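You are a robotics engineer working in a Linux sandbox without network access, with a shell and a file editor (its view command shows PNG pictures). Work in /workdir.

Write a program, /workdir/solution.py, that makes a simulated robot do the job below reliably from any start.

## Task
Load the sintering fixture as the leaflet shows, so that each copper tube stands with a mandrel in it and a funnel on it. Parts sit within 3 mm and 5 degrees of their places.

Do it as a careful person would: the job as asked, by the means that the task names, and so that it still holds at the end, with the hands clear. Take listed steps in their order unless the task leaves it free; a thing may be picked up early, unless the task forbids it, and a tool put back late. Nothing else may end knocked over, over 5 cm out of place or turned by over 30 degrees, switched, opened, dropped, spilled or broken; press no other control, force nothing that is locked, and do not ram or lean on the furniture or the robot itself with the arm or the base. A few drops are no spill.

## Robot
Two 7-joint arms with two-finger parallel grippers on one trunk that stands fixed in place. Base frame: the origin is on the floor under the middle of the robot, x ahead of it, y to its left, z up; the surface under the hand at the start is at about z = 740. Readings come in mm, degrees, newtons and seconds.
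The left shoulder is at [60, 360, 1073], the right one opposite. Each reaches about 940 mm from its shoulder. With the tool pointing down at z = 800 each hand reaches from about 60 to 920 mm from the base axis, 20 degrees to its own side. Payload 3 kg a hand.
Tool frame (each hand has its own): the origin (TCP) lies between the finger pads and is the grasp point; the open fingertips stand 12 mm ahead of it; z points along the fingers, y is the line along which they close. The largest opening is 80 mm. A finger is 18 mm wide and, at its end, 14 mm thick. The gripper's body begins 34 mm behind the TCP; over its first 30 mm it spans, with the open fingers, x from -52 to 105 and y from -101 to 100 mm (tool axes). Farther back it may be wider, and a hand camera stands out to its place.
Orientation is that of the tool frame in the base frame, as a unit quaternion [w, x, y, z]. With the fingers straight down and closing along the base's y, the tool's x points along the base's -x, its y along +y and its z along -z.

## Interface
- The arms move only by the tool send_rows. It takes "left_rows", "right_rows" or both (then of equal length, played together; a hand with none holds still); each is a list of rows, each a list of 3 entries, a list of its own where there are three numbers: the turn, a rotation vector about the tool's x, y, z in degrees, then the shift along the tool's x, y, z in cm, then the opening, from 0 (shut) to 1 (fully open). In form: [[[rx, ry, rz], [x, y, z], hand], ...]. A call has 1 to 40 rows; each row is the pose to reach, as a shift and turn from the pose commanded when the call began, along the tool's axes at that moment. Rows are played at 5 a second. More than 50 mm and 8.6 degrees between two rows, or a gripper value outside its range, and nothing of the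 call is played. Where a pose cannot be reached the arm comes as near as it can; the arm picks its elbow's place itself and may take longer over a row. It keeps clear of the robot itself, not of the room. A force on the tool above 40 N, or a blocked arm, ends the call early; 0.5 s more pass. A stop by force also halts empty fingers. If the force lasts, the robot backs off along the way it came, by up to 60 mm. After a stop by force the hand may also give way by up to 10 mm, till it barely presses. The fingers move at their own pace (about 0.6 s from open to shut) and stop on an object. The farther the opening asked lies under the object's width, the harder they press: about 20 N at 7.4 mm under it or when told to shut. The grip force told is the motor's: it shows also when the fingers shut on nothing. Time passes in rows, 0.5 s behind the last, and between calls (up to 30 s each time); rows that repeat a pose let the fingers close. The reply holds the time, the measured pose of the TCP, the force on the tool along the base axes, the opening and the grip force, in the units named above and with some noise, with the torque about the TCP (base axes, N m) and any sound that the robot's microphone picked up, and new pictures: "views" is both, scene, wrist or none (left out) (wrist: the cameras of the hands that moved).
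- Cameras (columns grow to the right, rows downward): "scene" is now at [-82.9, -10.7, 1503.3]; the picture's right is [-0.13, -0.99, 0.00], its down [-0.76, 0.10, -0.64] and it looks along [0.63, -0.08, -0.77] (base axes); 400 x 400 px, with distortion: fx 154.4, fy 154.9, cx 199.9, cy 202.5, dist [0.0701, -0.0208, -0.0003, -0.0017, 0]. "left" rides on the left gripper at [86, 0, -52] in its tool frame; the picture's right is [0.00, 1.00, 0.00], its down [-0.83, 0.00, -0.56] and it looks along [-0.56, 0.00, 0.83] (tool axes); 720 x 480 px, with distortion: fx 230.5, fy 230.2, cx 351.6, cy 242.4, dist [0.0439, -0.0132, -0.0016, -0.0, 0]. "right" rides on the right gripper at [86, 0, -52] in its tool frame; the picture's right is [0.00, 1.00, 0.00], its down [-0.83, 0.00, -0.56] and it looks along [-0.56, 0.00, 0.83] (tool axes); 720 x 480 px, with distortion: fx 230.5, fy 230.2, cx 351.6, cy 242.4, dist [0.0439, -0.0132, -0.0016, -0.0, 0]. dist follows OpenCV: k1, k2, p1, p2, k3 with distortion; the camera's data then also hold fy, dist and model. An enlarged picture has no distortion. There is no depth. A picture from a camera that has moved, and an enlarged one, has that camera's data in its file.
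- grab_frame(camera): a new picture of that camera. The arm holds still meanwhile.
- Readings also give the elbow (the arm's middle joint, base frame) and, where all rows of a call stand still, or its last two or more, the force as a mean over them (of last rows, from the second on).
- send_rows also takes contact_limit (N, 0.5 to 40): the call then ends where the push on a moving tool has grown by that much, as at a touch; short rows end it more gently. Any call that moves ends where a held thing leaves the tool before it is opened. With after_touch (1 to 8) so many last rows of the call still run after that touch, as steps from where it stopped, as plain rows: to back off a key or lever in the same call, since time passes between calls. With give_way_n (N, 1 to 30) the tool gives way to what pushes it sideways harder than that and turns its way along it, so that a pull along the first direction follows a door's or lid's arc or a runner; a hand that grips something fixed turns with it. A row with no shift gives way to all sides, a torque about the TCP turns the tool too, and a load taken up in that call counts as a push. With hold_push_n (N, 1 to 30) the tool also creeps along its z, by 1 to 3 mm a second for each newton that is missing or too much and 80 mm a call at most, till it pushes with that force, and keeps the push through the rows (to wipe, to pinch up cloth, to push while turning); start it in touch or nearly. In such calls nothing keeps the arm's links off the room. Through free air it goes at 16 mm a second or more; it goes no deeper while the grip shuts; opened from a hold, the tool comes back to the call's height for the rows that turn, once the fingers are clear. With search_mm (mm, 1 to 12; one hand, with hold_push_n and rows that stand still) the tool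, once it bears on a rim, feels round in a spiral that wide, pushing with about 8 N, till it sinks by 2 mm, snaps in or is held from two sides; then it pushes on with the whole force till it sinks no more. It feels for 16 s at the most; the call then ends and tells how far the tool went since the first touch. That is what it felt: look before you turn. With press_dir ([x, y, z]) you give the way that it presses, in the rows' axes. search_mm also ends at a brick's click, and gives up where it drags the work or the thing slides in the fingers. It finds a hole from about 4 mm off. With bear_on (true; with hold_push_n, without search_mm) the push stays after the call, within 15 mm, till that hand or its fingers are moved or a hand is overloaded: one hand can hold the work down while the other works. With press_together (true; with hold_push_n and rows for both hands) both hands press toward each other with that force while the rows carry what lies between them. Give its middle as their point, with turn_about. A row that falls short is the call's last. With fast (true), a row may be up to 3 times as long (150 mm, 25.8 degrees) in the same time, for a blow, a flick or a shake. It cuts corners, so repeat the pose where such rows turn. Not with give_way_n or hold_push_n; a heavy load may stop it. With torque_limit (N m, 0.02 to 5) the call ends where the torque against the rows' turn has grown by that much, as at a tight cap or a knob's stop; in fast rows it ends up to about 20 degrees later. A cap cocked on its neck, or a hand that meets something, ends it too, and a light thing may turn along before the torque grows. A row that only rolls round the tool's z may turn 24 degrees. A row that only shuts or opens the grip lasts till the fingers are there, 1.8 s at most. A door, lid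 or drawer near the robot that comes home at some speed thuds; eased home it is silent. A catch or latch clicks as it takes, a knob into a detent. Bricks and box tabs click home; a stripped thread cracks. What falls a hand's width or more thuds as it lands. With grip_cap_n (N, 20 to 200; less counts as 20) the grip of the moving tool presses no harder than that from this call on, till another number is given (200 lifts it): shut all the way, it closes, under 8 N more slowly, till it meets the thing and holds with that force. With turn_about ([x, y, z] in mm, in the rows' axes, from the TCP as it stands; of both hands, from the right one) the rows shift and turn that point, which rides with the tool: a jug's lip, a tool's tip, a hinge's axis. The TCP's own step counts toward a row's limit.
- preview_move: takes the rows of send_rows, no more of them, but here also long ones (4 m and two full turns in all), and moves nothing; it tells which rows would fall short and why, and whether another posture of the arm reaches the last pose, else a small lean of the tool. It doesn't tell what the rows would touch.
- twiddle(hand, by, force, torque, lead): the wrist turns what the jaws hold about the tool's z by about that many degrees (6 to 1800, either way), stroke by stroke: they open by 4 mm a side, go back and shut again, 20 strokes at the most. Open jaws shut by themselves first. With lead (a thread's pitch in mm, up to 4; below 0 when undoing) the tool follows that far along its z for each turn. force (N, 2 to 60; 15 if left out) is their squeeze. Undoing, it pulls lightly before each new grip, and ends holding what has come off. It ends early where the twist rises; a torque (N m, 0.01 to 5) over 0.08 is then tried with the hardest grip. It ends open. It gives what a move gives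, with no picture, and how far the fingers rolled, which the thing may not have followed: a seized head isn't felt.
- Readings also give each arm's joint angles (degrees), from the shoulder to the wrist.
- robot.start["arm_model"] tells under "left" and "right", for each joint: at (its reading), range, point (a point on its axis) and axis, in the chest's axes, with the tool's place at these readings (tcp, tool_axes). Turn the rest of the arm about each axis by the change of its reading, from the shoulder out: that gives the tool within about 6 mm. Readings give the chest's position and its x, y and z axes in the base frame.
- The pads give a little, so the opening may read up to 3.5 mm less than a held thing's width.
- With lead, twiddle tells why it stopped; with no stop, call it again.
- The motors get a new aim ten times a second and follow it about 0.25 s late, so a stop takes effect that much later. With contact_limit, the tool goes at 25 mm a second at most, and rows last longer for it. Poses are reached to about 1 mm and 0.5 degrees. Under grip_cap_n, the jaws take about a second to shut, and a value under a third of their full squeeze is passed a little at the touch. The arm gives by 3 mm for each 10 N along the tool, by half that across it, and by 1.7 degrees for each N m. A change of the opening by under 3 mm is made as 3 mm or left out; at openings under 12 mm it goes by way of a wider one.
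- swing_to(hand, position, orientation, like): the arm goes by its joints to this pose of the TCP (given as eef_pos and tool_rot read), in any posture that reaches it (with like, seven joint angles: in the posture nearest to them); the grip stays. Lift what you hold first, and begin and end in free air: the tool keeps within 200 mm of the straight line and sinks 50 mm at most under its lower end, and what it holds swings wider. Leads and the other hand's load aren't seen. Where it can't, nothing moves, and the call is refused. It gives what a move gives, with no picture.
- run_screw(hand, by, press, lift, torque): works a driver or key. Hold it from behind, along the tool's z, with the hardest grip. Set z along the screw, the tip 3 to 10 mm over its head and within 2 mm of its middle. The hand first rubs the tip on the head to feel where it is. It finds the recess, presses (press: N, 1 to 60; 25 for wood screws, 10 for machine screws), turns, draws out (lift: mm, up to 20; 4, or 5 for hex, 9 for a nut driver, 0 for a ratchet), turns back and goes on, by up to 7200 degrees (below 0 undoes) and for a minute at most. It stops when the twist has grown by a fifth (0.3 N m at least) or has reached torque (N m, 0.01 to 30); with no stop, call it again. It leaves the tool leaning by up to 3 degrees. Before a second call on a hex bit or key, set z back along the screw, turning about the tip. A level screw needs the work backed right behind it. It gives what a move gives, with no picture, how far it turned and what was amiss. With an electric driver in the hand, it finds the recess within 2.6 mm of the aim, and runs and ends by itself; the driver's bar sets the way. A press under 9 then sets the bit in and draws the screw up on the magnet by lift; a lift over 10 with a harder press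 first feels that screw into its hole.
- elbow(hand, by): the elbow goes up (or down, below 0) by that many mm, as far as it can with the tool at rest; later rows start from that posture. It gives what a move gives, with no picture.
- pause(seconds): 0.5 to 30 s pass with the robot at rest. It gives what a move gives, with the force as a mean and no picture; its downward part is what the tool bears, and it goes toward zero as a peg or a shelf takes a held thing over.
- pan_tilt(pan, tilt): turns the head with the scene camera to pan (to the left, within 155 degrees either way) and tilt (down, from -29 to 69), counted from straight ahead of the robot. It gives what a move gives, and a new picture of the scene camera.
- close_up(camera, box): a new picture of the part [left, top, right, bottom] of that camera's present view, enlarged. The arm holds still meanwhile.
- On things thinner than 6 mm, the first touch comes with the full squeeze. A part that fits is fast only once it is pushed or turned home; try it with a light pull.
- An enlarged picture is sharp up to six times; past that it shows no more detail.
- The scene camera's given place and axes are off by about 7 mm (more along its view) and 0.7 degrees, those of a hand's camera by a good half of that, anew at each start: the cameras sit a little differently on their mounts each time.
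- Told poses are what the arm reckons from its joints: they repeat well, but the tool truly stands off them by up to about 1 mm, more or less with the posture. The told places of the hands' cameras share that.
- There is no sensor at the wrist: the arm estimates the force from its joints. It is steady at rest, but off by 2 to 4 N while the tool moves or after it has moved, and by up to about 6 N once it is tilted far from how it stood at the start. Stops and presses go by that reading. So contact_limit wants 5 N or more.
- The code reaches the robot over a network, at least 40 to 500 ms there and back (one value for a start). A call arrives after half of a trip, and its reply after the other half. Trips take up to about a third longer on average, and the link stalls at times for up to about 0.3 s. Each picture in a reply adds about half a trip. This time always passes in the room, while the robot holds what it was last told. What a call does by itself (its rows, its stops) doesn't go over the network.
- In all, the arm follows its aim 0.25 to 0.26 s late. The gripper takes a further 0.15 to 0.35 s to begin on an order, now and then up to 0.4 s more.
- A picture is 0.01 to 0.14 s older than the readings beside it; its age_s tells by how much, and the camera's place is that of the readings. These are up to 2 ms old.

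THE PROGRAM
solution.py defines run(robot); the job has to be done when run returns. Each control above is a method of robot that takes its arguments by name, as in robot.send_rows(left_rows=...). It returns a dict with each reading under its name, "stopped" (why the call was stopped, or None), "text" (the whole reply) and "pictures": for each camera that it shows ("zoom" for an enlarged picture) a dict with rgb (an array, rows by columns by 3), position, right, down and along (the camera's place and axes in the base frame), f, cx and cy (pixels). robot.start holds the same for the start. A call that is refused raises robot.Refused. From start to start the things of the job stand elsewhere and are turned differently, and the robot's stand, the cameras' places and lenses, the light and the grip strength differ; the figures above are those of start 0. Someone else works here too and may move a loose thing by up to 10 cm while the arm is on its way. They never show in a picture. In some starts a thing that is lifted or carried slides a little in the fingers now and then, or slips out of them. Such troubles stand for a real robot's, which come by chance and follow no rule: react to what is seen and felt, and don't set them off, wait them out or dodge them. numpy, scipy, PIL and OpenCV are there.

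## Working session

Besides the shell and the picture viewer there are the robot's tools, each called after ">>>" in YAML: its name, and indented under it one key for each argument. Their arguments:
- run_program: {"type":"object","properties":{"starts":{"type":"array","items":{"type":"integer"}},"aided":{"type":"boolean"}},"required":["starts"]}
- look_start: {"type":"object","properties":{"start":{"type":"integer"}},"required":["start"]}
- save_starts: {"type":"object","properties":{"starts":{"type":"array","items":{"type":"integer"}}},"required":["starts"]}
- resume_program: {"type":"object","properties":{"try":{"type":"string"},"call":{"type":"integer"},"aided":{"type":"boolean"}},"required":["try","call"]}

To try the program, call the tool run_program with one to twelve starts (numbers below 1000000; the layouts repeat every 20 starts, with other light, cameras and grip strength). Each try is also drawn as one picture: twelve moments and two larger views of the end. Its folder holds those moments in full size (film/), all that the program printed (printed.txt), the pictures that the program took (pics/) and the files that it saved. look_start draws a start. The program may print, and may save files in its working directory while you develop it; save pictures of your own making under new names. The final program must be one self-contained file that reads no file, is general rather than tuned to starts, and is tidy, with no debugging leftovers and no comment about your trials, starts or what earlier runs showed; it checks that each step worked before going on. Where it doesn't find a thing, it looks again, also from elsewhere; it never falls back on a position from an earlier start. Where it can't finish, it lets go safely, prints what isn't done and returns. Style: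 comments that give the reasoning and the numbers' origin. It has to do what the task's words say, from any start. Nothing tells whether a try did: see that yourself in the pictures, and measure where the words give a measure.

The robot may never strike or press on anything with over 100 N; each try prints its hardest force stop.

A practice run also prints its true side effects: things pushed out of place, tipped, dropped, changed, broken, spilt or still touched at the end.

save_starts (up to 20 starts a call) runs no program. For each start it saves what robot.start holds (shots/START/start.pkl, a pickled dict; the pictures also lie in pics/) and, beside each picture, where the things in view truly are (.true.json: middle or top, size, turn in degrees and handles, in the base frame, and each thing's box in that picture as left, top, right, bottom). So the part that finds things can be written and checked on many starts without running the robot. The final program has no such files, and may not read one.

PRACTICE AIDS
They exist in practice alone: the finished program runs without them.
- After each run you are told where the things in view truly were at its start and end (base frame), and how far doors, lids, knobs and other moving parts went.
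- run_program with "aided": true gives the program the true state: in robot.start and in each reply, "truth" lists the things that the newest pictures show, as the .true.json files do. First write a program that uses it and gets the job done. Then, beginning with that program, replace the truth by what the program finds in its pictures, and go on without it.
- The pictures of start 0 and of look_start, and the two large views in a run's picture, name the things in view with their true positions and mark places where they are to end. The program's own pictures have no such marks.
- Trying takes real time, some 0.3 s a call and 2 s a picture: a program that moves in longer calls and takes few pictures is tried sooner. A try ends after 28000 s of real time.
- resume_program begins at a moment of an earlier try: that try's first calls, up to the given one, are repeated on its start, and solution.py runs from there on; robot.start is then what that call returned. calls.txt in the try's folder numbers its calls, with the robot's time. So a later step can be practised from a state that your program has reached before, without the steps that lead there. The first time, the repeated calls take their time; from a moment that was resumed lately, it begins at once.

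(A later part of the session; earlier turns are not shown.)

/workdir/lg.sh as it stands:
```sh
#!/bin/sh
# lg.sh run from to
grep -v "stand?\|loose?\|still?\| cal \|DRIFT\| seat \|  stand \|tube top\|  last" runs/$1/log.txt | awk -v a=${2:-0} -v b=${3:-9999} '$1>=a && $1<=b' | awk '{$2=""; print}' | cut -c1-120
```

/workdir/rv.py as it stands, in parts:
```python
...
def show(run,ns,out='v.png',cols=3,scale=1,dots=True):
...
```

```bash
cd /workdir && cat src/b_vision.py src/c_survey.py
```

```text
# ------------------------------------------------------------------ pictures

# The hand camera in the tool frame, as the robot's description gives it; its axes are
# the picture's right, its down and the line of sight.
MOUNT = Pose((86, 0, -52), Rotation.from_matrix(
    [[0, -0.8268, -0.5625], [1, 0, 0], [0, -0.5625, 0.8268]]).as_matrix())


def finger_boxes(gap):
    """Both fingers as boxes (low corner, high corner) in the tool frame: the 18 x 14 mm
    ends, and the shanks, which step outward in two stages."""
    boxes = []
    for inner, outer, wide, back, front in ((0, 14, 9, -11, 12), (3, 20, 10, -21, -11), (7, 27, 11, -36, -21)):
        boxes.append(((-wide, gap / 2 + inner, back), (wide, gap / 2 + outer, front)))
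        boxes.append(((-wide, -gap / 2 - outer, back), (wide, -gap / 2 - inner, front)))
    return np.array(boxes, float)


def told_camera(picture):
    axes = np.column_stack([picture[k] for k in ("right", "down", "along")])
    return Pose(picture["position"], Rotation.from_matrix(axes).as_matrix())


def pixels(lens, local):
    """Pixels of points given in the camera's frame (OpenCV's lens model)."""
    depth = np.maximum(local[..., 2], 1e-3)
    x, y = local[..., 0] / depth, local[..., 1] / depth
    if "dist" in lens:
        k1, k2, p1, p2, _ = lens["dist"]
        r2 = np.minimum(x * x + y * y, 3.5)  # the polynomial folds back outside the picture
        gain = 1 + k1 * r2 + k2 * r2 * r2
        x, y = (x * gain + 2 * p1 * x * y + p2 * (r2 + 2 * x * x),
                y * gain + 2 * p2 * x * y + p1 * (r2 + 2 * y * y))
    return np.stack([lens["f"] * x + lens["cx"], lens.get("fy", lens["f"]) * y + lens["cy"]], -1)


def tones(rgb):
    """Brightness, blue against red and green against both, on a log scale, so that
    light and colour cast only shift them. The +12 keeps the grain in the darks down."""
    r, g, b = np.moveaxis(np.log(np.asarray(rgb, np.float32) + 12), -1, 0)
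    return np.stack([(r + g + b) / 3, b - r, g - (r + b) / 2], -1)


def slopes(image, blur):
    smooth = cv2.GaussianBlur(image, (0, 0), blur)
    return [cv2.Sobel(smooth, cv2.CV_32F, dx, 1 - dx, ksize=3) / 8 for dx in (1, 0)]


def edge_field(du, dv, floor):
    """Edge direction as (cos, sin) of twice its normal's angle, times a strength that
    saturates at 1 above `floor`. Clutter averages to nothing against an outline, and a
    faint true edge counts almost as much as a bold false one."""
    uu, vv, uv = (du * du).sum(-1), (dv * dv).sum(-1), (du * dv).sum(-1)
    return np.stack([uu - vv, 2 * uv], -1) / (uu + vv + floor ** 2)[..., None]


def sample(image, uv):
    """The image's values between its pixels."""
    uv = np.clip(uv, 0, np.array(image.shape[1::-1]) - 1.001)
    u, v = np.moveaxis(uv.astype(int), -1, 0)
    a, b = (uv % 1)[..., :1], (uv % 1)[..., 1:]
    return ((1 - b) * ((1 - a) * image[v, u] + a * image[v, u + 1])
            + b * ((1 - a) * image[v + 1, u] + a * image[v + 1, u + 1]))


class View:
    """One picture of a hand's camera, with where the tool stood for it."""

    FAINT = 0.008  # slope of a tone, per pixel, at which an edge stands out from the grain

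    def __init__(self, picture, arm):
        self.lens, self.arm, self.gap = picture, arm, arm.gap
        self.told = told_camera(picture) @ MOUNT.inverse()
        toned = tones(picture["rgb"])
        du, dv = slopes(toned, 1.0)
        self.tones, self.du, self.dv, self.field = (
            image.astype(np.float16) for image in (toned, du, dv, edge_field(du, dv, self.FAINT)))

    def as_from(self, told):
        """This view as if the tool had stood there."""
        view = copy.copy(self)
        view.told = told
        return view

    @property
    def tool(self):
        return self.told.moved(self.arm.bias)

    @property
    def camera(self):
        return self.tool @ self.arm.mount

    def project(self, points):
        return pixels(self.lens, self.camera.into(points))

    def scale(self, point):
        """Pixels per mm at a point."""
        return self.lens["f"] / max(self.camera.into(point)[2], 30.0)

    def sees(self, points):
        """Which points are in the picture and not behind the gripper."""
        local = self.camera.into(points)
        uv = pixels(self.lens, local)
        rows, columns = self.tones.shape[:2]
        seen = ((local[:, 2] > 20) & (uv > 3).all(1) & (uv < [columns - 4, rows - 4]).all(1)
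                & (local[:, 1] < 0.82 * local[:, 2]))  # the gripper's body fills the lower margin
        low = np.flatnonzero(seen & (local[:, 1] > 0.2 * local[:, 2]))  # the fingers' part of the picture
        for box in finger_boxes(self.gap + 1):
            seen[low] &= ~pierced(box, self.arm.mount.p, self.tool.into(points[low]))
        return seen

    def shows(self, colour, points, among):
        """How much of a colour class there is at each of the points that is in sight."""
        points = points[self.sees(points) & ~among.hides(self.camera.p, points)]
        return colour(sample(self.tones, self.project(points)) - self.arm.table_tone)

    def room(self, known=()):
        """A mask of the pixels that show the room, but for the gripper and the known clouds."""
        rows, columns = self.tones.shape[:2]
        mask = np.zeros((rows, columns), np.float32)
        mask[4:min(rows - 4, int(self.lens["cy"] + 0.82 * self.lens["f"])), 4:-4] = 1
        fingers = [self.tool.out(grid(*(box + [[-2], [2]]).T)) for box in finger_boxes(self.gap)]
        for cloud in (*fingers, *known):
            ahead = cloud[self.camera.into(cloud)[:, 2] > 10]
            if len(ahead) > 2:
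                cv2.fillConvexPoly(mask, cv2.convexHull(self.project(ahead).astype(np.int32)), 0)
        return mask

    def redraw(self, image, points):
        """The image's values at a sheet of points (rows by columns by 3); 0 outside it."""
        uv = np.clip(self.project(points), -9, 9999).astype(np.float32)
        return cv2.remap(image, uv, None, cv2.INTER_LINEAR)


# ------------------------------------------------------------------ fitting a shape

class Trace:
    """The part of a shape's outline that one view should show, among other things."""

    def __init__(self, view, shape, pose, among):
        points, tangents, weights = shape.outline(pose.into(view.camera.p))
        world = pose.out(points)
        keep = view.sees(world) & ~among.hides(view.camera.p, world)
        self.whole = weights.sum()
        self.view, self.points, self.weights = view, points[keep], weights[keep]
        self.uv = view.project(world[keep])
        along = unit(view.project(pose.out(self.points + 0.1 * tangents[keep])) - self.uv)
        self.normals = np.c_[along[:, 1], -along[:, 0]]
        self.doubled = np.c_[self.normals[:, 0] ** 2 - self.normals[:, 1] ** 2, 2 * self.normals.prod(1)]

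    def snap(self, window):
        """Finds the edge next to each point, at most `window` pixels off, to a fraction
        of a pixel. `agree` (0 to 1) tells how clear it is and how well it runs along."""
        offsets = np.arange(-window, window + 0.1, 0.5)
        line = self.uv[:, None] + offsets[:, None] * self.normals[:, None]
        n = self.normals[:, None]
        slope = np.linalg.norm(sample(self.view.du, line) * n[..., :1] + sample(self.view.dv, line) * n[..., 1:], axis=-1)
        left, middle, right = slope[:, :-2], slope[:, 1:-1], slope[:, 2:]
        peaks = (middle >= left) & (middle > right)
        merit = peaks * np.sqrt(middle) * np.exp(-(offsets[1:-1] / window) ** 2)
        best = np.arange(len(slope)), merit.argmax(1)
        a, b, c = left[best], middle[best], right[best]
        self.offsets = offsets[1:-1][best[1]] + np.clip(0.25 * (a - c) / np.minimum(a - 2 * b + c, -1e-9), -0.3, 0.3)
        self.found = self.uv + self.offsets[:, None] * self.normals
        self.agree = peaks[best] * np.clip((sample(self.view.field, self.found) * self.doubled).sum(1), 0, 1)
        return self

    def misfit(self, pose):
        return ((self.view.project(pose.out(self.points)) - self.found) * self.normals).sum(1)


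class Fit:
    """A fitted pose. `support` is the share of the visible outline that lies on edges."""

    def __init__(self, pose, traces, penalty=0.0):
        self.pose, self.traces = pose, traces
        weights = np.concatenate([t.weights for t in traces])
        hits = np.concatenate([t.agree * np.exp(-(t.offsets / 1.5) ** 2) for t in traces])
        self.seen = weights.sum() / max(sum(t.whole for t in traces), 1)
        self.support = float(hits @ weights / weights.sum()) if weights.sum() > 8 else 0.0
        self.merit = self.support - penalty


def search(views, shape, pose, about, spans, among, keep):
    """The best few nudges on a grid that reaches `spans` to either side."""
    traces = [Trace(view, shape, pose, among) for view in views]
    traces = [t for t in traces if len(t.points)]
    if not traces or not any(spans):
        return [np.zeros(6)]
    # A grid step moves the outline by about `step` pixels; the edges are blurred to match.
    main = max(traces, key=lambda t: t.view.scale(pose.p))
    rates = np.array([np.percentile(np.linalg.norm(
        main.view.project(pose.nudged(e, about).out(main.points)) - main.uv, axis=1), 90) for e in np.eye(6)])
    step = 2.5
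    while np.prod(2 * np.ceil(np.array(spans) * rates / step) + 1) > 15000:
        step *= 1.15
    counts = np.ceil(np.array(spans) * rates / step).astype(int)
    nudges = grid(*[np.linspace(-s, s, 2 * n + 1) for s, n in zip(spans, counts)])
    turns = turn(nudges[:, 3:])
    score = np.zeros(len(nudges))
    for t in traces:
        field = cv2.GaussianBlur(t.view.field.astype(np.float32), (0, 0), 0.5 * step)
        field[[0, -1]], field[:, [0, -1]] = 0, 0
        some = slice(None, None, len(t.points) // 150 + 1)
        frame = t.view.camera.inverse() @ about
        local = about.into(pose.out(t.points[some]))
        wanted = t.doubled[some] * t.weights[some, None] * some.step
        for batch in np.array_split(np.arange(len(nudges)), len(nudges) // 1000 + 1):
            moved = frame.out(local @ turns[batch].transpose(0, 2, 1) + nudges[batch, None, :3])
            uv = np.clip(np.rint(pixels(t.view.lens, moved)), 0, np.array(field.shape[1::-1]) - 1).astype(int)
            score[batch] += np.einsum("npk,pk->n", field[uv[..., 1], uv[..., 0]], wanted)
    best = []
    while len(best) < keep and score.max() > -np.inf:
        best.append(nudges[score.argmax()])
        score[(abs(nudges - best[-1]) * rates < 2.5 * step).all(1)] = -np.inf
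    return best


def fit(views, shape, pose, spans, spread, about=None, among=ALONE, keep=4):
    """Fits a shape near `pose`. Its six freedoms are shifts along and turns about the
    axes of `about`; `spans` is how far to search in each, and `spread` the standard
    deviation expected of each (0 holds it still)."""
    about = about or pose
    spread = np.array(spread, float)
    free = np.flatnonzero(spread)
    fits = []
    for nudge in search(views, shape, pose, about, spans, among, keep):
        nudge = nudge.copy()
        for window in (7, 5, 3, 3):
            now = pose.nudged(nudge, about)
            traces = [Trace(view, shape, now, among).snap(window) for view in views]
            errors = np.concatenate([t.misfit(now) for t in traces])
            rates = np.array([np.concatenate([t.misfit(pose.nudged(nudge + 0.05 * e, about)) for t in traces])
                              for e in np.eye(6)[free]]).T
            rates = (rates - errors[:, None]) / 0.05
            # Neighbouring edge points err alike, so each is trusted to 1.5 pixels only.
            trust = np.concatenate([t.agree * t.weights for t in traces]) / 1.5 ** 2
            change = np.zeros(len(free))
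            for _ in range(5):
                w = trust / (1 + ((errors + rates @ change) / (0.25 * window)) ** 2)
                change = -np.linalg.solve(rates.T * w @ rates + np.diag(spread[free] ** -2.0),
                                          rates.T @ (w * errors) + nudge[free] / spread[free] ** 2)
            nudge[free] += change
        now = pose.nudged(nudge, about)
        fits.append(Fit(now, [Trace(view, shape, now, among).snap(3) for view in views],
                        0.004 * np.sum((nudge[free] / spread[free]) ** 2)))
    return max(fits, key=lambda f: f.merit)


def fit_resting(views, shape, pose, along, across, swing, among=ALONE):
    """Fits a thing that rests on the table. A round part on its side may be propped up."""
    pointing = course(shape, pose)
    if pointing is None:
        return fit(views, shape, pose, (along, across, 0, 0, 0, 0), (along, across, 0.3, 0, 0, 0), among=among)
    spans = along, across, 0, 0, 0, swing
    if isinstance(shape, Turned):
        return fit(views, shape, pose, spans, (along, across, 1, 0, 2, swing), upright(middle(shape, pose), pointing), among)
    return fit(views, shape, pose, spans, (along, across, 0.3, 0, 0, swing), among=among)


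def fit_seated(views, shape, pose, among):
    """Fits a part that should stand in a hole, where it has a little play."""
    return fit(views, shape, pose, (0,) * 6, (0.7, 0.7, 0.7, 1, 1, 0), among=among)


def fit_held(own, side, shape, grip, swing, among):
    """A held part's pose in the tool, and the fit. The hand's own views were taken a little
    apart, so what lies behind the part can't pass for its ends in both. Even so they hardly
    tell a slide from a swing; the other hand's view from the side does. The part may have slid
    by as much as the pads are long, or swung on them; that has to fit clearly better."""
    tool = own[-1].tool
    views = [view.as_from(own[-1].told) for view in own] + [side]
    about = upright(tool.p, bearing(tool.R[:, 1]) - 90)
    firm = fit(views, shape, tool @ grip, (0,) * 6, (0.7, 0.6, 0.7, 0.3, 0.6, 0.3), about, among)
    slid = fit(views, shape, tool @ grip, (2, 0, 26, 0, swing, 0), (1.5, 1, 14, 0.3, swing / 2, 0.3), about, among, 6)
    found = slid if slid.merit > firm.merit + 0.03 else firm
    log("  hand", "SLID" if found is slid else "", about.into(firm.pose.p) - about.into((tool @ grip).p), firm.support, about.into(slid.pose.p) - about.into((tool @ grip).p), slid.support, np.array([Fit(found.pose, [t]).support * 100 for t in found.traces]), tag=(own[-1], found), side=side)  #DEV
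    return tool.inverse() @ found.pose, found


def calibrate(arm, views, base):
    """Corrects the camera's mount (told to some 4 mm and 0.4 degrees) from views of the
    clamped base under several turns of the tool; returns the base's pose."""
    traces = []
    for view in views:
        found = fit([view], BASE, base, (14, 14, 0, 0, 0, 2.5), (9, 9, 4, 0.7, 0.7, 2))
        if found.support > 0.5:
            traces += found.traces
    if len(traces) < 4:
        return None
    spread = np.array([4, 4, 4, 0.5, 0.5, 0.5, 20, 20, 1, 5])

    def apply(x):
        arm.mount = MOUNT.nudged(x[:6], MOUNT)
        return upright([*(base.p[:2] + x[6:8]), TABLE + x[8]], base.yaw + x[9])

    def residuals(x):
        pose = apply(x)
        errors = np.concatenate([t.misfit(pose) * np.sqrt(t.agree) for t in traces])
        return np.r_[np.arcsinh(errors / 0.4) * 0.4, x / spread]

    x = least_squares(residuals, np.zeros(10)).x
    for _ in range(2):
        traces = [Trace(t.view, BASE, apply(x), ALONE).snap(3) for t in traces]
        x = least_squares(residuals, x).x
    return apply(x)


# ------------------------------------------------------------------ finding things on the table

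# Colour classes, from 0 to 1, of tones relative to the table's.

def ramp(value, low, high):
    return np.clip((value - low) / (high - low), 0, 1)


def black(tone):
    return ramp(tone[..., 0], -0.25, -0.6)


def steel(tone):
    return ramp(tone[..., 1], 0.02, 0.11) * ramp(tone[..., 1], 0.6, 0.4) * ramp(tone[..., 0], -0.8, -0.5)


def blue(tone):
    return ramp(tone[..., 1], 0.4, 0.7)


def copper(tone):
    return ramp(tone[..., 1], -0.25, -0.5)


def colourless(tone):
    return 1 - copper(tone) - blue(tone)


def table_tone(view):
    """The table fills most of the picture under the camera, so its tone is the median."""
    points = grid(np.arange(480, 760, 8.0), view.camera.p[1] * 0.5 + np.arange(-240, 240, 8.0), [TABLE])
    return np.median(sample(view.tones, view.project(points[view.sees(points)])), axis=0)


class Plan:
    """The table as seen from straight above, redrawn from wide views at a chosen height.
    What lies at that height falls on the same cells in all views; the rest smears."""

    CELL = 2.0

    def __init__(self, views, low=(230, -620), high=(1050, 570), known=()):
        """It spans from `low` to `high`, and leaves the known clouds out."""
        self.views, self.masks = views, [view.room(known) for view in views]
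        self.xs, self.ys = (np.arange(a, b, self.CELL) for a, b in zip(low, high))
        self.shape = len(self.xs), len(self.ys)

    def mean(self, z, feature):
        """A feature of the redrawn tones, averaged over the views; near ones count most."""
        points = grid(self.xs, self.ys, [z]).reshape(*self.shape, 3)
        total, weights = 0, 0.02
        for view, mask in zip(self.views, self.masks):
            layer = view.redraw(np.dstack([view.tones - view.arm.table_tone, mask]).astype(np.float32), points)
            seen = cv2.erode(layer[..., 3], np.ones((5, 5)))
            weight = (seen * (400 / np.linalg.norm(points - view.camera.p, axis=-1)) ** 3)[..., None]
            total, weights = total + feature(layer[..., :3]) * weight, weights + weight
        return (total / weights).astype(np.float32)

    def peaks(self, score, count, apart):
        """The highest cells, as (row, column), at least `apart` mm from each other."""
        score, cells = score.copy(), []
        for _ in range(count):
            cells.append(np.unravel_index(score.argmax(), score.shape))
            cv2.circle(score, (int(cells[-1][1]), int(cells[-1][0])), int(apart / self.CELL), -9, -1)
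        return cells

    def place(self, cell):
        return np.array([self.xs[cell[0]], self.ys[cell[1]], TABLE])

    def rectangles(self, size, colour, count):
        """Likely poses of a box's top face: edges all round it, and the right colour inside
        it but not beside it."""
        plain = colour(np.zeros(3))
        cosine, sine, tint = cv2.split(self.mean(
            TABLE + size[2], lambda image: np.dstack([edge_field(*slopes(image, 0.7), 0.02), colour(image) - plain])))
        a, b = size[0] / 2, size[1] / 2
        reach = int((np.hypot(a, b) + 14) / self.CELL)
        offsets = grid(*[np.arange(-reach, reach + 1) * self.CELL] * 2)
        best, yaws = np.full(self.shape, -9, np.float32), np.zeros(self.shape)

        def correlate(image, kernel):
            return cv2.filter2D(image, -1, kernel.reshape(2 * reach + 1, -1).astype(np.float32), borderType=cv2.BORDER_CONSTANT)

        for yaw in np.arange(0, 180, 180 / round(a / 2)):
            u, v = abs(offsets @ turn([0, 0, yaw])[:2, :2]).T
            sides = np.exp(-((v - b) / 2.5) ** 2) * (u < a)
            ends = np.exp(-((u - a) / 2.5) ** 2) * (v < b)
            edges = 0.6 * sides / sides.sum() - 0.4 * ends / ends.sum()
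            inside = (u < a - 2) & (v < b - 2)
            beside = (u < a + 12) & (v < b + 12) & ((u > a + 3) | (v > b + 3))
            score = (correlate(cosine, edges * np.cos(np.radians(2 * yaw)))
                     - correlate(sine, edges * np.sin(np.radians(2 * yaw)))
                     + 0.5 * correlate(tint, inside / inside.sum() - beside / beside.sum()))
            yaws[score > best] = yaw
            best = np.maximum(best, score)
        return [upright(self.place(cell), yaws[cell]) for cell in self.peaks(best, count, max(b, a / 4))]

    def blobs(self, heights, colour, count):
        """Places over which the colour shows at all of these heights."""
        score = np.mean([self.mean(TABLE + z, lambda image: colour(image)[..., None]) for z in heights], axis=0)
        score = cv2.GaussianBlur(score, (0, 0), 2.5)
        return [self.place(cell) for cell in self.peaks(score, count, 30) if score[cell] > 0.55]


def best_views(views, pose, count=4):
    """The views that show a place largest."""
    around = pose.out(grid([-30, 30], [-20, 20], [20]))
    return sorted(views, key=lambda v: (-v.sees(around).sum(), -v.scale(pose.p)))[:count]


def find_leaflet(views, base):
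    """The leaflet's print agrees between the views only when they are redrawn on its own
    plane, so leaning planes behind the base are tried in turn."""
    us, vs = np.arange(-480, 480, 5.0), np.arange(15, 285, 5.0)
    sheet = LEAFLET.points(grid(us, vs)).reshape(len(us), len(vs), 3)
    prints = []
    for view in views:
        fine, coarse = (cv2.GaussianBlur(view.tones[..., 0].astype(np.float32), (0, 0), blur) for blur in (1.5, 6))
        prints.append(np.tanh((fine - coarse) / 0.15) * view.room())
    guesses = []
    for yaw, behind in grid(np.arange(-122, -57, 4.0), np.arange(40, 330, 8.0)):
        plane = upright(base.p + [behind, 0, 0], yaw)
        layers = np.array([view.redraw(image, plane.out(sheet)) for view, image in zip(views, prints)])
        agreement = np.convolve((layers.sum(0) ** 2 - (layers ** 2).sum(0)).sum(1), np.ones(80), "same")
        guesses.append((agreement.max(), upright(plane.out([us[agreement.argmax()], 0, 0]), yaw)))
    return fit_resting(views, LEAFLET, max(guesses, key=lambda g: g[0])[1], 150, 12, 3)
```

```bash
cd /workdir && python - <<'E'
import rv,numpy as np,cv2
rv.show('034_start14',[303,305,307,311],cols=2,dots=False)
E
```

```text
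(no output)
```

View /workdir/v.png

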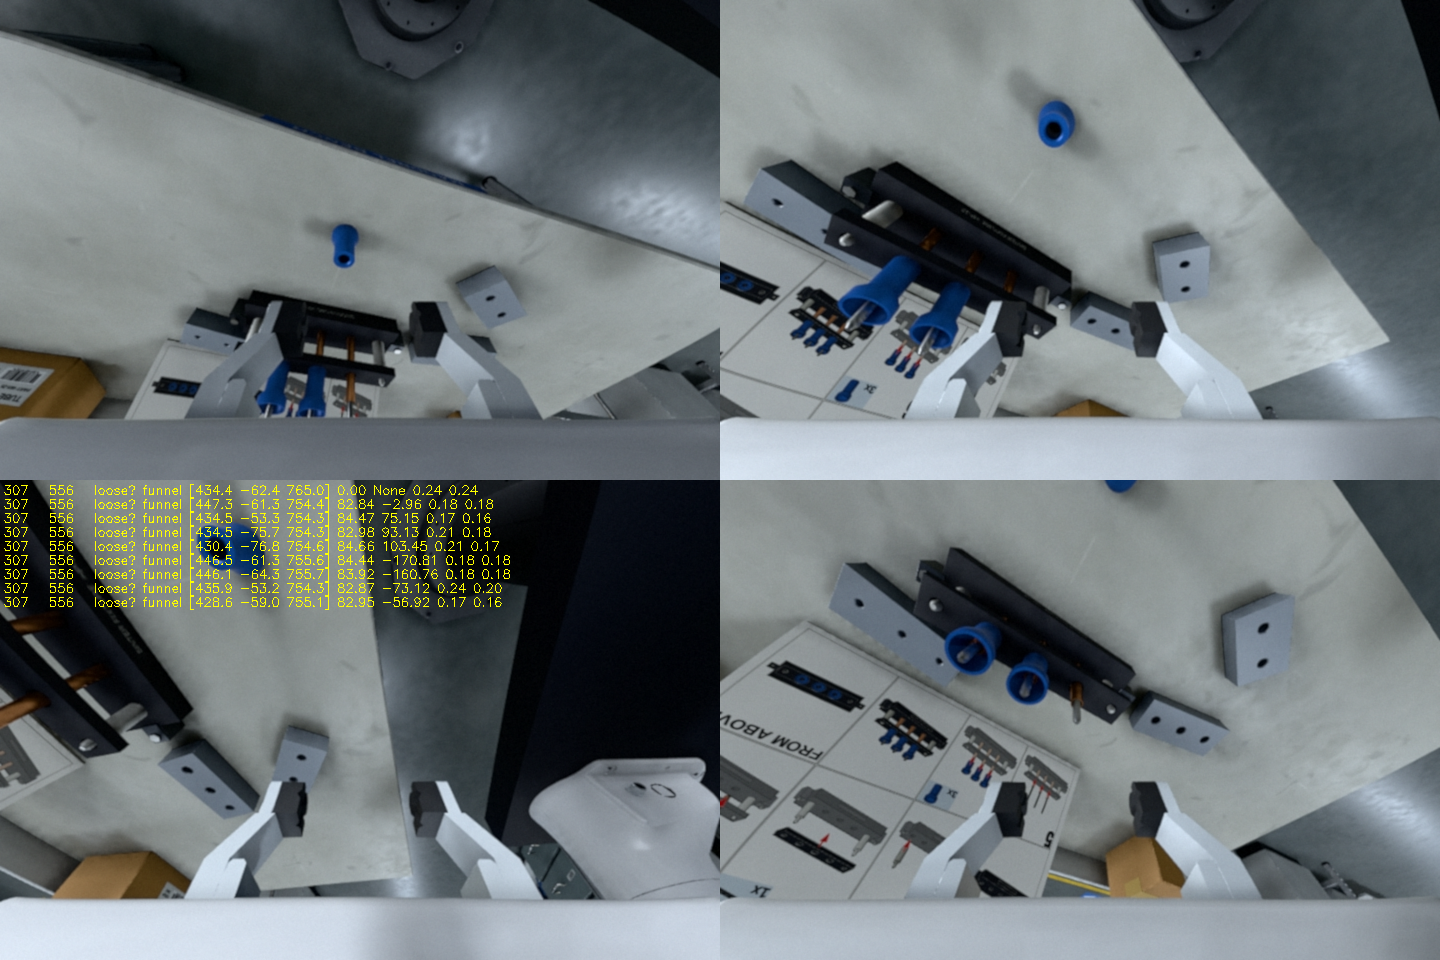

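```bash
cd /workdir && python - <<'E'
import rv,numpy as np,cv2
rv.show('020_start38',[283,291,307,311],cols=2,dots=True)
E
```

```text
(no output)
```

View /workdir/v.png

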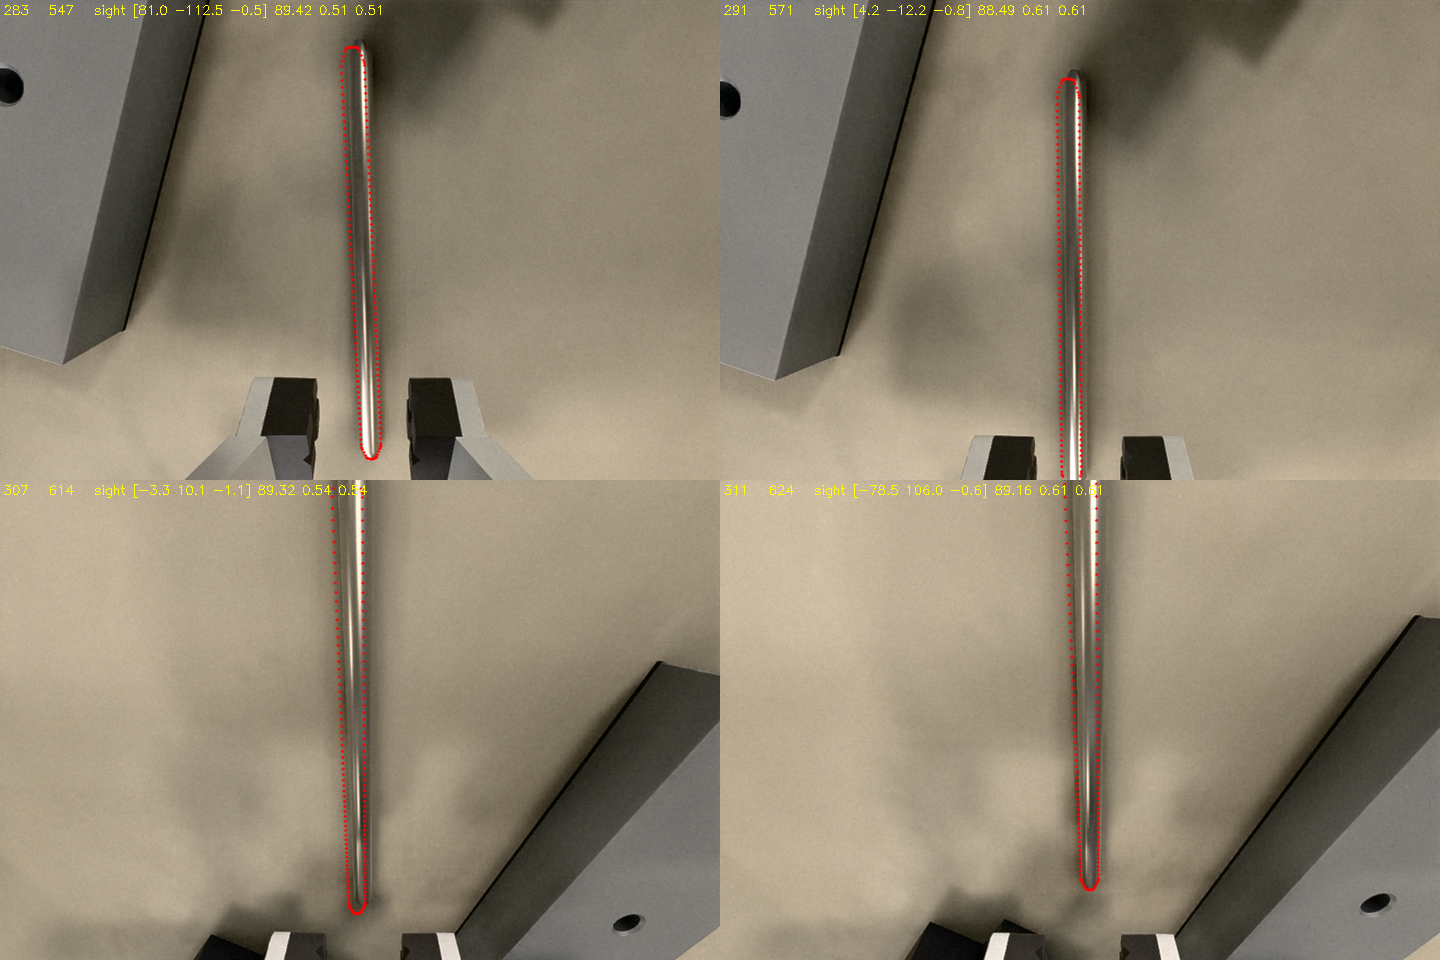

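```bash
cd /workdir && for f in runs/*/log.txt; do awk -v r=$(basename $(dirname $f)) '/ pick /{k=$4} /DROP/{d=$1} /SLIPPED/{ if ($1-d>2 || d=="") print r, k, $0} /hand SLID/{print r,k,$0}' $f; done | grep -v "^01[4-7]" | cut -c1-150; python rv.py 034_start14 c 296 300
```

```text
010_start0 guide  84   148   hand SLID [0.0 -0.6 2.9] 0.52 [1.3 -0.1 4.8] 0.71
010_start0 tube 129   221 SLIPPED [582.6 294.0 887.7] 0.00 clock: 220.6
011_start0 tube  97   166   hand SLID [-0.2 0.3 0.4] 0.39 [-3.0 0.3 11.4] 0.45
011_start0 tube  99   170   hand SLID [0.3 -0.3 -0.3] 0.37 [4.1 -0.1 10.7] 0.77
011_start1 guide  82   156   hand SLID [0.5 0.3 2.4] 0.41 [1.5 0.0 4.5] 0.74
011_start12 mandrel 148   281   hand SLID [-0.4 0.0 0.8] 0.59 [1.9 0.0 -6.2] 0.64
011_start15 post  66   142   hand SLID [-0.9 -0.3 0.3] 0.39 [-0.7 -0.5 -0.4] 0.44
011_start15 mandrel 145   285 SLIPPED [751.5 -346.4 911.0] [0.6 1.9 45.5] 0.00 []
011_start15 mandrel 159   305   hand SLID [-0.4 -0.1 0.5] 0.57 [13.1 -0.6 -2.6] 0.63
011_start15 mandrel 165   314   hand SLID [-0.4 -0.4 0.2] 0.53 [-12.5 -0.0 -0.2] 0.65
011_start15 mandrel 171   327   hand SLID [0.5 0.3 0.7] 0.60 [13.9 -0.2 -0.0] 0.69
011_start5 tube 127   267   hand SLID [0.0 -0.0 0.2] 0.62 [-0.2 -0.0 0.9] 0.68
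011_start5 tube 143   301   hand SLID [0.1 0.1 0.2] 0.63 [-0.2 0.1 0.8] 0.68
011_start7 funnel 207   433   hand SLID [-0.3 -0.1 0.1] 0.40 [0.0 1.9 -0.6] 0.84
011_start8 guide  81   170   hand SLID [0.3 0.2 -0.6] 0.63 [0.4 0.4 -1.5] 0.68
011_start9 funnel  49    97   hand SLID [0.5 0.1 -0.3] 0.58 [2.4 0.3 -1.3] 0.74
011_start9 funnel  51   101   hand SLID [-0.2 -0.1 0.3] 0.70 [0.5 -0.1 -0.4] 0.78
012_start0 tube 106   184 SLIPPED [583.0 206.8 887.1] [1.0 0.8 44.0] 0.00 []
012_start15 guide  91   170   hand SLID [0.4 0.4 -0.2] 0.52 [-1.3 0.4 -0.1] 0.55
012_start2 tube 108   177   hand SLID [-0.4 0.0 -0.2] 0.63 [-0.3 0.0 -0.5] 0.66
012_start2 tube 127   210   hand SLID [0.0 -0.0 -0.2] 0.60 [0.2 -0.0 -0.5] 0.64
012_start2 funnel 219   379 SLIPPED [466.1 18.5 830.7] [-0.4 -0.7 44.9] 22.90 []
012_start3 guide  91   164   hand SLID [0.4 -0.4 -1.6] 0.66 [0.2 -0.3 -2.7] 0.69
012_start9 mandrel 183   334   hand SLID [-0.4 -0.5 -0.5] 0.58 [13.8 -0.9 -24.5] 0.65
012_start9 mandrel 199   370   hand SLID [-0.8 -1.0 0.2] 0.58 [-4.5 -0.7 8.2] 0.68
013_start13 funnel  54   114   hand SLID [-0.6 0.0 -0.0] 0.27 [-0.2 -0.0 -9.2] 0.79
013_start13 funnel  90   179   hand SLID [0.4 0.0 0.2] 0.29 [-2.7 -0.1 -9.8] 0.79
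013_start13 funnel 126   250   hand SLID [0.1 0.2 -0.3] 0.28 [-0.1 0.2 -6.3] 0.78
013_start13 funnel 162   318   hand SLID [0.3 0.3 0.0] 0.25 [0.2 0.4 -7.4] 0.80
013_start13 funnel 198   383   hand SLID [-0.1 0.1 -0.1] 0.26 [-3.2 0.1 -7.1] 0.80
013_start13 funnel 235   460   hand SLID [1.5 -0.4 -0.2] 0.29 [-0.5 -0.4 -7.4] 0.66
013_start17 post  54   112   hand SLID [2.0 0.8 -0.4] 0.26 [0.7 -0.2 -11.1] 0.61
013_start17 post  74   147   hand SLID [-0.6 0.4 -0.6] 0.28 [0.4 0.5 -6.6] 0.67
013_start17 guide  95   184   hand SLID [0.4 -0.0 -1.3] 0.58 [-0.4 0.7 -3.5] 0.76
013_start17 tube 116   226   hand SLID [1.9 -0.2 -0.1] 0.37 [0.7 -0.1 -8.7] 0.70
013_start17 tube 135   262   hand SLID [-1.6 -0.2 -0.5] 0.34 [-0.5 -0.4 -14.9] 0.69
013_start17 tube 155   298   hand SLID [0.9 -0.2 -0.1] 0.32 [-1.0 0.4 -19.4] 0.69
013_start17 mandrel 175   344   hand SLID [-2.0 0.5 0.2] 0.57 [1.7 0.5 -5.9] 0.67
013_start17 mandrel 196   386   hand SLID [2.0 0.4 0.3] 0.44 [1.4 0.1 -19.0] 0.63
013_start17 mandrel 216   424   hand SLID [1.9 -0.2 -0.1] 0.44 [9.2 -0.2 -14.1] 0.66
013_start17 funnel 237   470   hand SLID [-1.4 0.1 -0.4] 0.43 [-0.1 0.2 -2.1] 0.80
013_start17 funnel 257   511   hand SLID [-0.5 0.7 0.3] 0.25 [-0.1 0.6 -10.0] 0.77
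013_start17 funnel 276   547   hand SLID [0.2 0.1 0.1] 0.31 [0.4 0.0 -7.0] 0.76
013_start19 post  55   102   hand SLID [0.3 0.4 0.2] 0.28 [0.2 0.3 -6.9] 0.65
013_start19 post  74   130   hand SLID [-0.6 -0.5 -0.4] 0.34 [3.2 -0.4 -5.8] 0.61
013_start19 guide  93   157   hand SLID [0.0 0.4 -2.4] 0.73 [0.0 0.4 -2.4] 0.73
013_start19 tube 113   189   hand SLID [-0.9 -0.2 0.2] 0.35 [-1.1 -0.2 -11.3] 0.72
013_start19 tube 132   221   hand SLID [-0.6 -1.1 -0.2] 0.25 [-8.8 -0.7 -10.4] 0.75
013_start19 tube 151   254   hand SLID [-1.0 0.0 1.0] 0.28 [-7.7 0.2 -19.1] 0.76
013_start19 mandrel 171   296   hand SLID [2.1 0.3 1.0] 0.51 [0.2 0.0 -17.4] 0.65
013_start19 mandrel 191   332   hand SLID [2.1 0.3 0.9] 0.48 [10.7 0.4 -25.8] 0.69
013_start19 mandrel 232   410   hand SLID [1.9 0.0 0.7] 0.49 [-0.2 -0.2 -16.4] 0.61
013_start4 post  55   116   hand SLID [-2.0 0.4 -0.2] 0.34 [4.6 0.3 -9.0] 0.68
013_start4 post  75   157   hand SLID [-0.6 -0.8 0.3] 0.20 [-6.4 -1.1 -10.7] 0.69
013_start4 guide  95   194   hand SLID [-1.0 0.2 -1.1] 0.40 [1.6 -0.2 -6.1] 0.75
013_start4 tube 114   231   hand SLID [-3.4 0.3 0.4] 0.36 [-0.8 0.3 -4.4] 0.76
013_start4 tube 133   269   hand SLID [0.6 -0.0 -1.0] 0.27 [-5.5 0.2 -12.6] 0.75
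013_start4 tube 152   305   hand SLID [1.4 -0.1 -0.7] 0.34 [-1.5 0.1 -5.8] 0.74
013_start4 mandrel 172   352   hand SLID [4.2 0.2 -0.3] 0.42 [11.4 0.4 -14.5] 0.65
013_start4 mandrel 180   371   hand SLID [-4.4 -0.4 -0.3] 0.58 [-12.4 -0.5 -0.5] 0.69
013_start4 mandrel 200   416   hand SLID [0.7 -0.7 -0.0] 0.46 [7.2 -0.4 -13.2] 0.67
013_start4 mandrel 220   457   hand SLID [0.1 0.5 0.2] 0.45 [-3.3 0.3 -4.0] 0.68
013_start4 funnel 241   503   hand SLID [0.8 -0.2 -0.5] 0.27 [1.0 -0.2 -5.7] 0.77
013_start4 funnel 261   546   hand SLID [-0.2 0.2 0.3] 0.41 [1.3 0.1 -1.6] 0.81
013_start4 funnel 280   583   hand SLID [-0.8 0.0 0.3] 0.23 [0.3 0.0 -6.3] 0.80
013_start6 post  54   121   hand SLID [-1.3 -0.9 -0.0] 0.29 [0.1 -1.1 -8.3] 0.65
013_start6 post  74   158   hand SLID [-1.4 1.3 -0.5] 0.43 [0.3 1.2 -3.1] 0.65
013_start6 guide  94   197   hand SLID [0.2 0.5 -1.9] 0.54 [0.0 -0.1 -3.2] 0.76
013_start6 tube 115   240   hand SLID [-1.0 -0.7 0.1] 0.42 [-6.9 -0.4 -8.0] 0.72
013_start6 tube 134   278   hand SLID [0.6 -0.6 0.1] 0.34 [-1.4 -0.5 -8.0] 0.68
013_start6 tube 153   315   hand SLID [0.4 0.1 -0.3] 0.33 [-0.6 0.1 -15.4] 0.74
013_start6 mandrel 173   362   hand SLID [-3.3 0.1 0.6] 0.55 [1.3 0.0 -9.3] 0.76
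013_start6 mandrel 193   404   hand SLID [-2.2 -0.0 -0.2] 0.48 [0.1 0.0 -5.2] 0.64
013_start6 mandrel 215   448   hand SLID [1.0 0.2 0.6] 0.46 [0.8 0.1 -17.2] 0.71
013_start6 funnel 235   490   hand SLID [-1.5 -0.1 0.4] 0.22 [-4.3 0.0 -8.3] 0.72
013_start6 funnel 254   528   hand SLID [0.0 0.1 0.1] 0.25 [4.9 -0.4 -8.0] 0.76
013_start6 funnel 274   576   hand SLID [0.7 -0.6 -0.4] 0.27 [0.3 -0.8 -6.7] 0.75
018_start30 tube 164   294 SLIPPED [546.3 291.6 888.3] [0.0 0.1 45.5] 0.00 []
020_start31 post  79   163 SLIPPED [571.6 226.5 854.9] [1.0 0.4 45.4] 0.00 []
034_start11 post  65   126   hand SLID [-1.4 0.4 -0.0] 0.35 [0.8 0.5 -4.1] 0.61 [59.4 59.3 66.8]
034_start11 mandrel 225   411 SLIPPED [687.4 -213.0 911.7] [0.1 0.1 45.4] 0.00 []
034_start11 funnel 330   607 SLIPPED [581.3 -273.6 830.7] [0.0 0.9 44.7] 2.60 []
034_start14 funnel 281   503 SLIPPED [491.0 -376.6 831.6] [-0.4 2.7 45.6] 0.00 []
034_start14 funnel 299   544 SLIPPED [453.1 -56.5 835.3] [-21.4 264.1 79.5] 0.00 []
034_start54 mandrel 192   350   hand SLID [0.6 0.1 0.2] 0.52 [0.3 0.1 -18.9] 0.73 [76.5 67.9 77.4]
297 right 2 [0. 0. 0.] None [475.3, -320.9, 755.0] [-1.7, 0.7, -0.9] 33.0 [-4.5, 23.7, 7.7, 143.6, 61.1, 23.9, 33.4] 
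298 right 5 [ 1.8 -0.  -4.1] None [474.5, -320.7, 799.7] [-1.0, 1.4, -0.8] 33.0 [-2.9, 15.2, 5.4, 147.1, 54.6, 27.9, 40.8] 
299 right 27 [28.3 -2.3 11.5] None [453.6, -55.7, 834.2] [-1.8, 2.0, -1.0] 0.0 [21.9, 25.9, 19.2, 120.4, -21.4, 59.1, -10.7] stopped in row 22 (right hand): the held thing left the tool; the commanded pose is now the measured one
300 right 2 [0. 0. 0.] None [453.7, -55.6, 834.2] [-1.3, 1.2, -0.7] 48.3 [22.0, 25.9, 19.2, 120.4, -21.5, 59.1, -10.7] 
```

```bash
cd /workdir && for f in runs/01[3-9]*/log.txt runs/020*/log.txt runs/034*/log.txt; do awk -v r=$(basename $(dirname $f)) '/ pick /{k=$4} / down /{print r,k,$0}' $f; done > /tmp/down.txt; awk '{n[$2]++; if($6>3) b[$2]++} END{for(k in n) print k,n[k],b[k]+0}' /tmp/down.txt; awk '$6>3' /tmp/down.txt | cut -c1-110; sh lg.sh 034_start11 76 104; sh lg.sh 034_start54 54 72
```

```text
funnel 80 4
guide 37 16
mandrel 69 14
tube 60 3
post 55 5
013_start13 funnel 257   498   down 51.54 [-169.1 49.6 51.5] [1.3 -0.1 0.5]
013_start13 funnel 259   501   down 44.74 [-158.9 46.6 44.7] [1.2 -1.5 -0.1]
013_start13 funnel 261   504   down 39.64 [-150.6 44.3 39.6] [2.0 -0.1 0.7]
013_start19 mandrel 193   340   down 51.96 [0.3 -0.3 52.0] [0.2 0.2 1.2]
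013_start19 mandrel 194   342   down 51.76 [0.4 -0.3 51.8] [0.2 0.0 1.0]
013_start19 mandrel 201   357   down 52.07 [-0.0 0.4 52.1] [1.6 0.9 -0.2]
013_start19 mandrel 202   358   down 51.87 [-0.1 0.5 51.9] [1.7 1.3 -0.7]
013_start19 mandrel 209   374   down 52.34 [0.5 -0.2 52.3] [-0.2 0.2 1.0]
013_start19 mandrel 210   375   down 52.14 [0.4 -0.4 52.1] [0.0 0.3 1.4]
013_start19 mandrel 214   386   down 6.85 [0.1 0.4 6.8] [0.9 0.0 1.3]
013_start19 mandrel 215   387   down 6.85 [-0.3 0.3 6.8] [1.6 -0.2 1.2]
013_start4 mandrel 174   360   down 68.72 [0.3 0.8 68.7] [1.0 0.0 -0.7]
013_start4 mandrel 175   362   down 68.32 [0.9 0.5 68.3] [0.5 -0.3 -0.2]
015_start12 guide 130   234   down 6.35 [0.4 0.4 6.4] [-0.9 0.2 0.8]
015_start12 guide 131   235   down 6.25 [0.5 0.2 6.3] [-0.2 1.0 0.4]
015_start12 guide 155   272   down 5.79 [0.6 0.7 5.8] [-0.1 0.5 1.3]
015_start12 guide 156   273   down 5.79 [0.7 0.7 5.8] [-0.5 0.9 0.3]
015_start12 guide 181   310   down 5.83 [0.4 0.8 5.8] [0.4 1.4 1.3]
015_start12 guide 182   311   down 5.83 [1.1 1.2 5.8] [0.2 1.3 1.5]
015_start12 guide 207   348   down 5.89 [0.1 0.5 5.9] [-0.6 -0.1 1.0]
015_start12 guide 208   349   down 5.89 [0.2 0.7 5.9] [-0.7 -0.6 1.0]
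015_start12 guide 233   384   down 6.00 [0.4 0.4 6.0] [0.5 -0.2 1.8]
015_start12 guide 234   386   down 6.10 [1.1 0.8 6.1] [0.3 -0.3 1.5]
015_start12 guide 258   421   down 5.79 [0.0 0.6 5.8] [0.3 1.1 0.4]
015_start12 guide 259   422   down 5.79 [0.3 0.7 5.8] [0.6 1.5 0.9]
015_start12 guide 283   457   down 5.60 [0.5 0.7 5.6] [0.2 0.7 0.2]
015_start12 guide 284   458   down 5.60 [0.8 0.5 5.6] [0.5 0.9 0.2]
015_start12 guide 309   495   down 5.66 [0.5 -0.0 5.7] [0.3 -0.6 0.0]
015_start12 guide 310   496   down 5.46 [0.7 0.7 5.5] [-0.1 0.1 0.2]
015_start13 mandrel 242   482   down 108.55 [1.4 0.5 108.6] [-1.7 1.6 1.0]
015_start13 mandrel 243   483   down 106.95 [0.9 0.7 107.0] [-1.2 0.0 -2.0]
015_start13 mandrel 244   487   down 74.55 [1.2 0.2 74.6] [0.3 2.5 0.6]
015_start15 tube 145   283   down 45.73 [0.7 0.3 45.7] [-0.6 0.4 1.7]
015_start15 tube 146   285   down 40.53 [0.4 0.1 40.5] [0.3 0.6 0.6]
015_start15 tube 147   286   down 40.53 [0.8 0.3 40.5] [-0.7 -1.4 1.0]
015_start15 mandrel 239   458   down 99.75 [0.7 0.4 99.7] [-0.2 0.2 -0.7]
018_start21 post  67   147   down 14.41 [0.2 -0.1 14.4] [-0.2 -0.3 -0.3]
020_start36 post 105   200   down 15.31 [0.6 -0.5 15.3] [0.1 0.9 -2.3]
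034_start11 post  86   160   down 14.73 [-0.0 0.2 14.7] [0.6 1.6 -1.0]
034_start11 post  94   171   down 15.12 [0.3 -0.1 15.1] [0.3 2.0 0.3]
034_start14 funnel 248   445   down 31.79 [1.3 -0.1 31.8] [-0.5 0.5 -1.6]
034_start54 post  62   121   down 15.47 [0.7 0.0 15.5] [-0.7 1.8 -1.0]
77  steady [-0.1 0.1 0.1] 0.03 0.74
78  grip 17.80 [-11.8 0.0 55.3] [1.3 2.0 1.0]
79  put 95.00 0.61 -30.00 -12.08
84  hand [0.1 0.3 0.2] 0.66 [0.1 0.3 0.2] 0.66 [67.5 66.1 61.2]
86  down 14.73 [-0.0 0.2 14.7] [0.6 1.6 -1.0]
87  put 95.00 0.71 -60.00 -12.33
92  hand [-0.2 -0.0 -0.1] 0.67 [-0.2 -0.0 -0.2] 0.67 [67.5 66.4 67.0]
94  down 15.12 [0.3 -0.1 15.1] [0.3 2.0 0.3]
95  put 95.00 0.79 -90.00 -11.97
100  hand [-0.3 -0.0 -0.1] 0.69 [-0.3 -0.0 -0.1] 0.69 [69.6 68.0 67.8]
102  down 1.13 [0.3 -0.0 1.1] [1.3 0.4 1.0]
54  grip 17.60 [0.2 0.0 56.7] [0.3 1.5 0.5]
55  put -95.00 0.84 0.00 -0.02
60  hand [0.5 0.0 0.1] 0.68 [0.5 0.0 0.1] 0.68 [68.9 66.9 71.8]
62  down 15.47 [0.7 0.0 15.5] [-0.7 1.8 -1.0]
63  put -95.00 0.89 -30.00 -0.37
68  hand [-0.2 -0.0 0.0] 0.66 [-0.2 -0.0 0.0] 0.66 [66.2 63.6 71.5]
70  down 1.24 [0.5 0.2 1.2] [1.7 1.7 -1.0]
```

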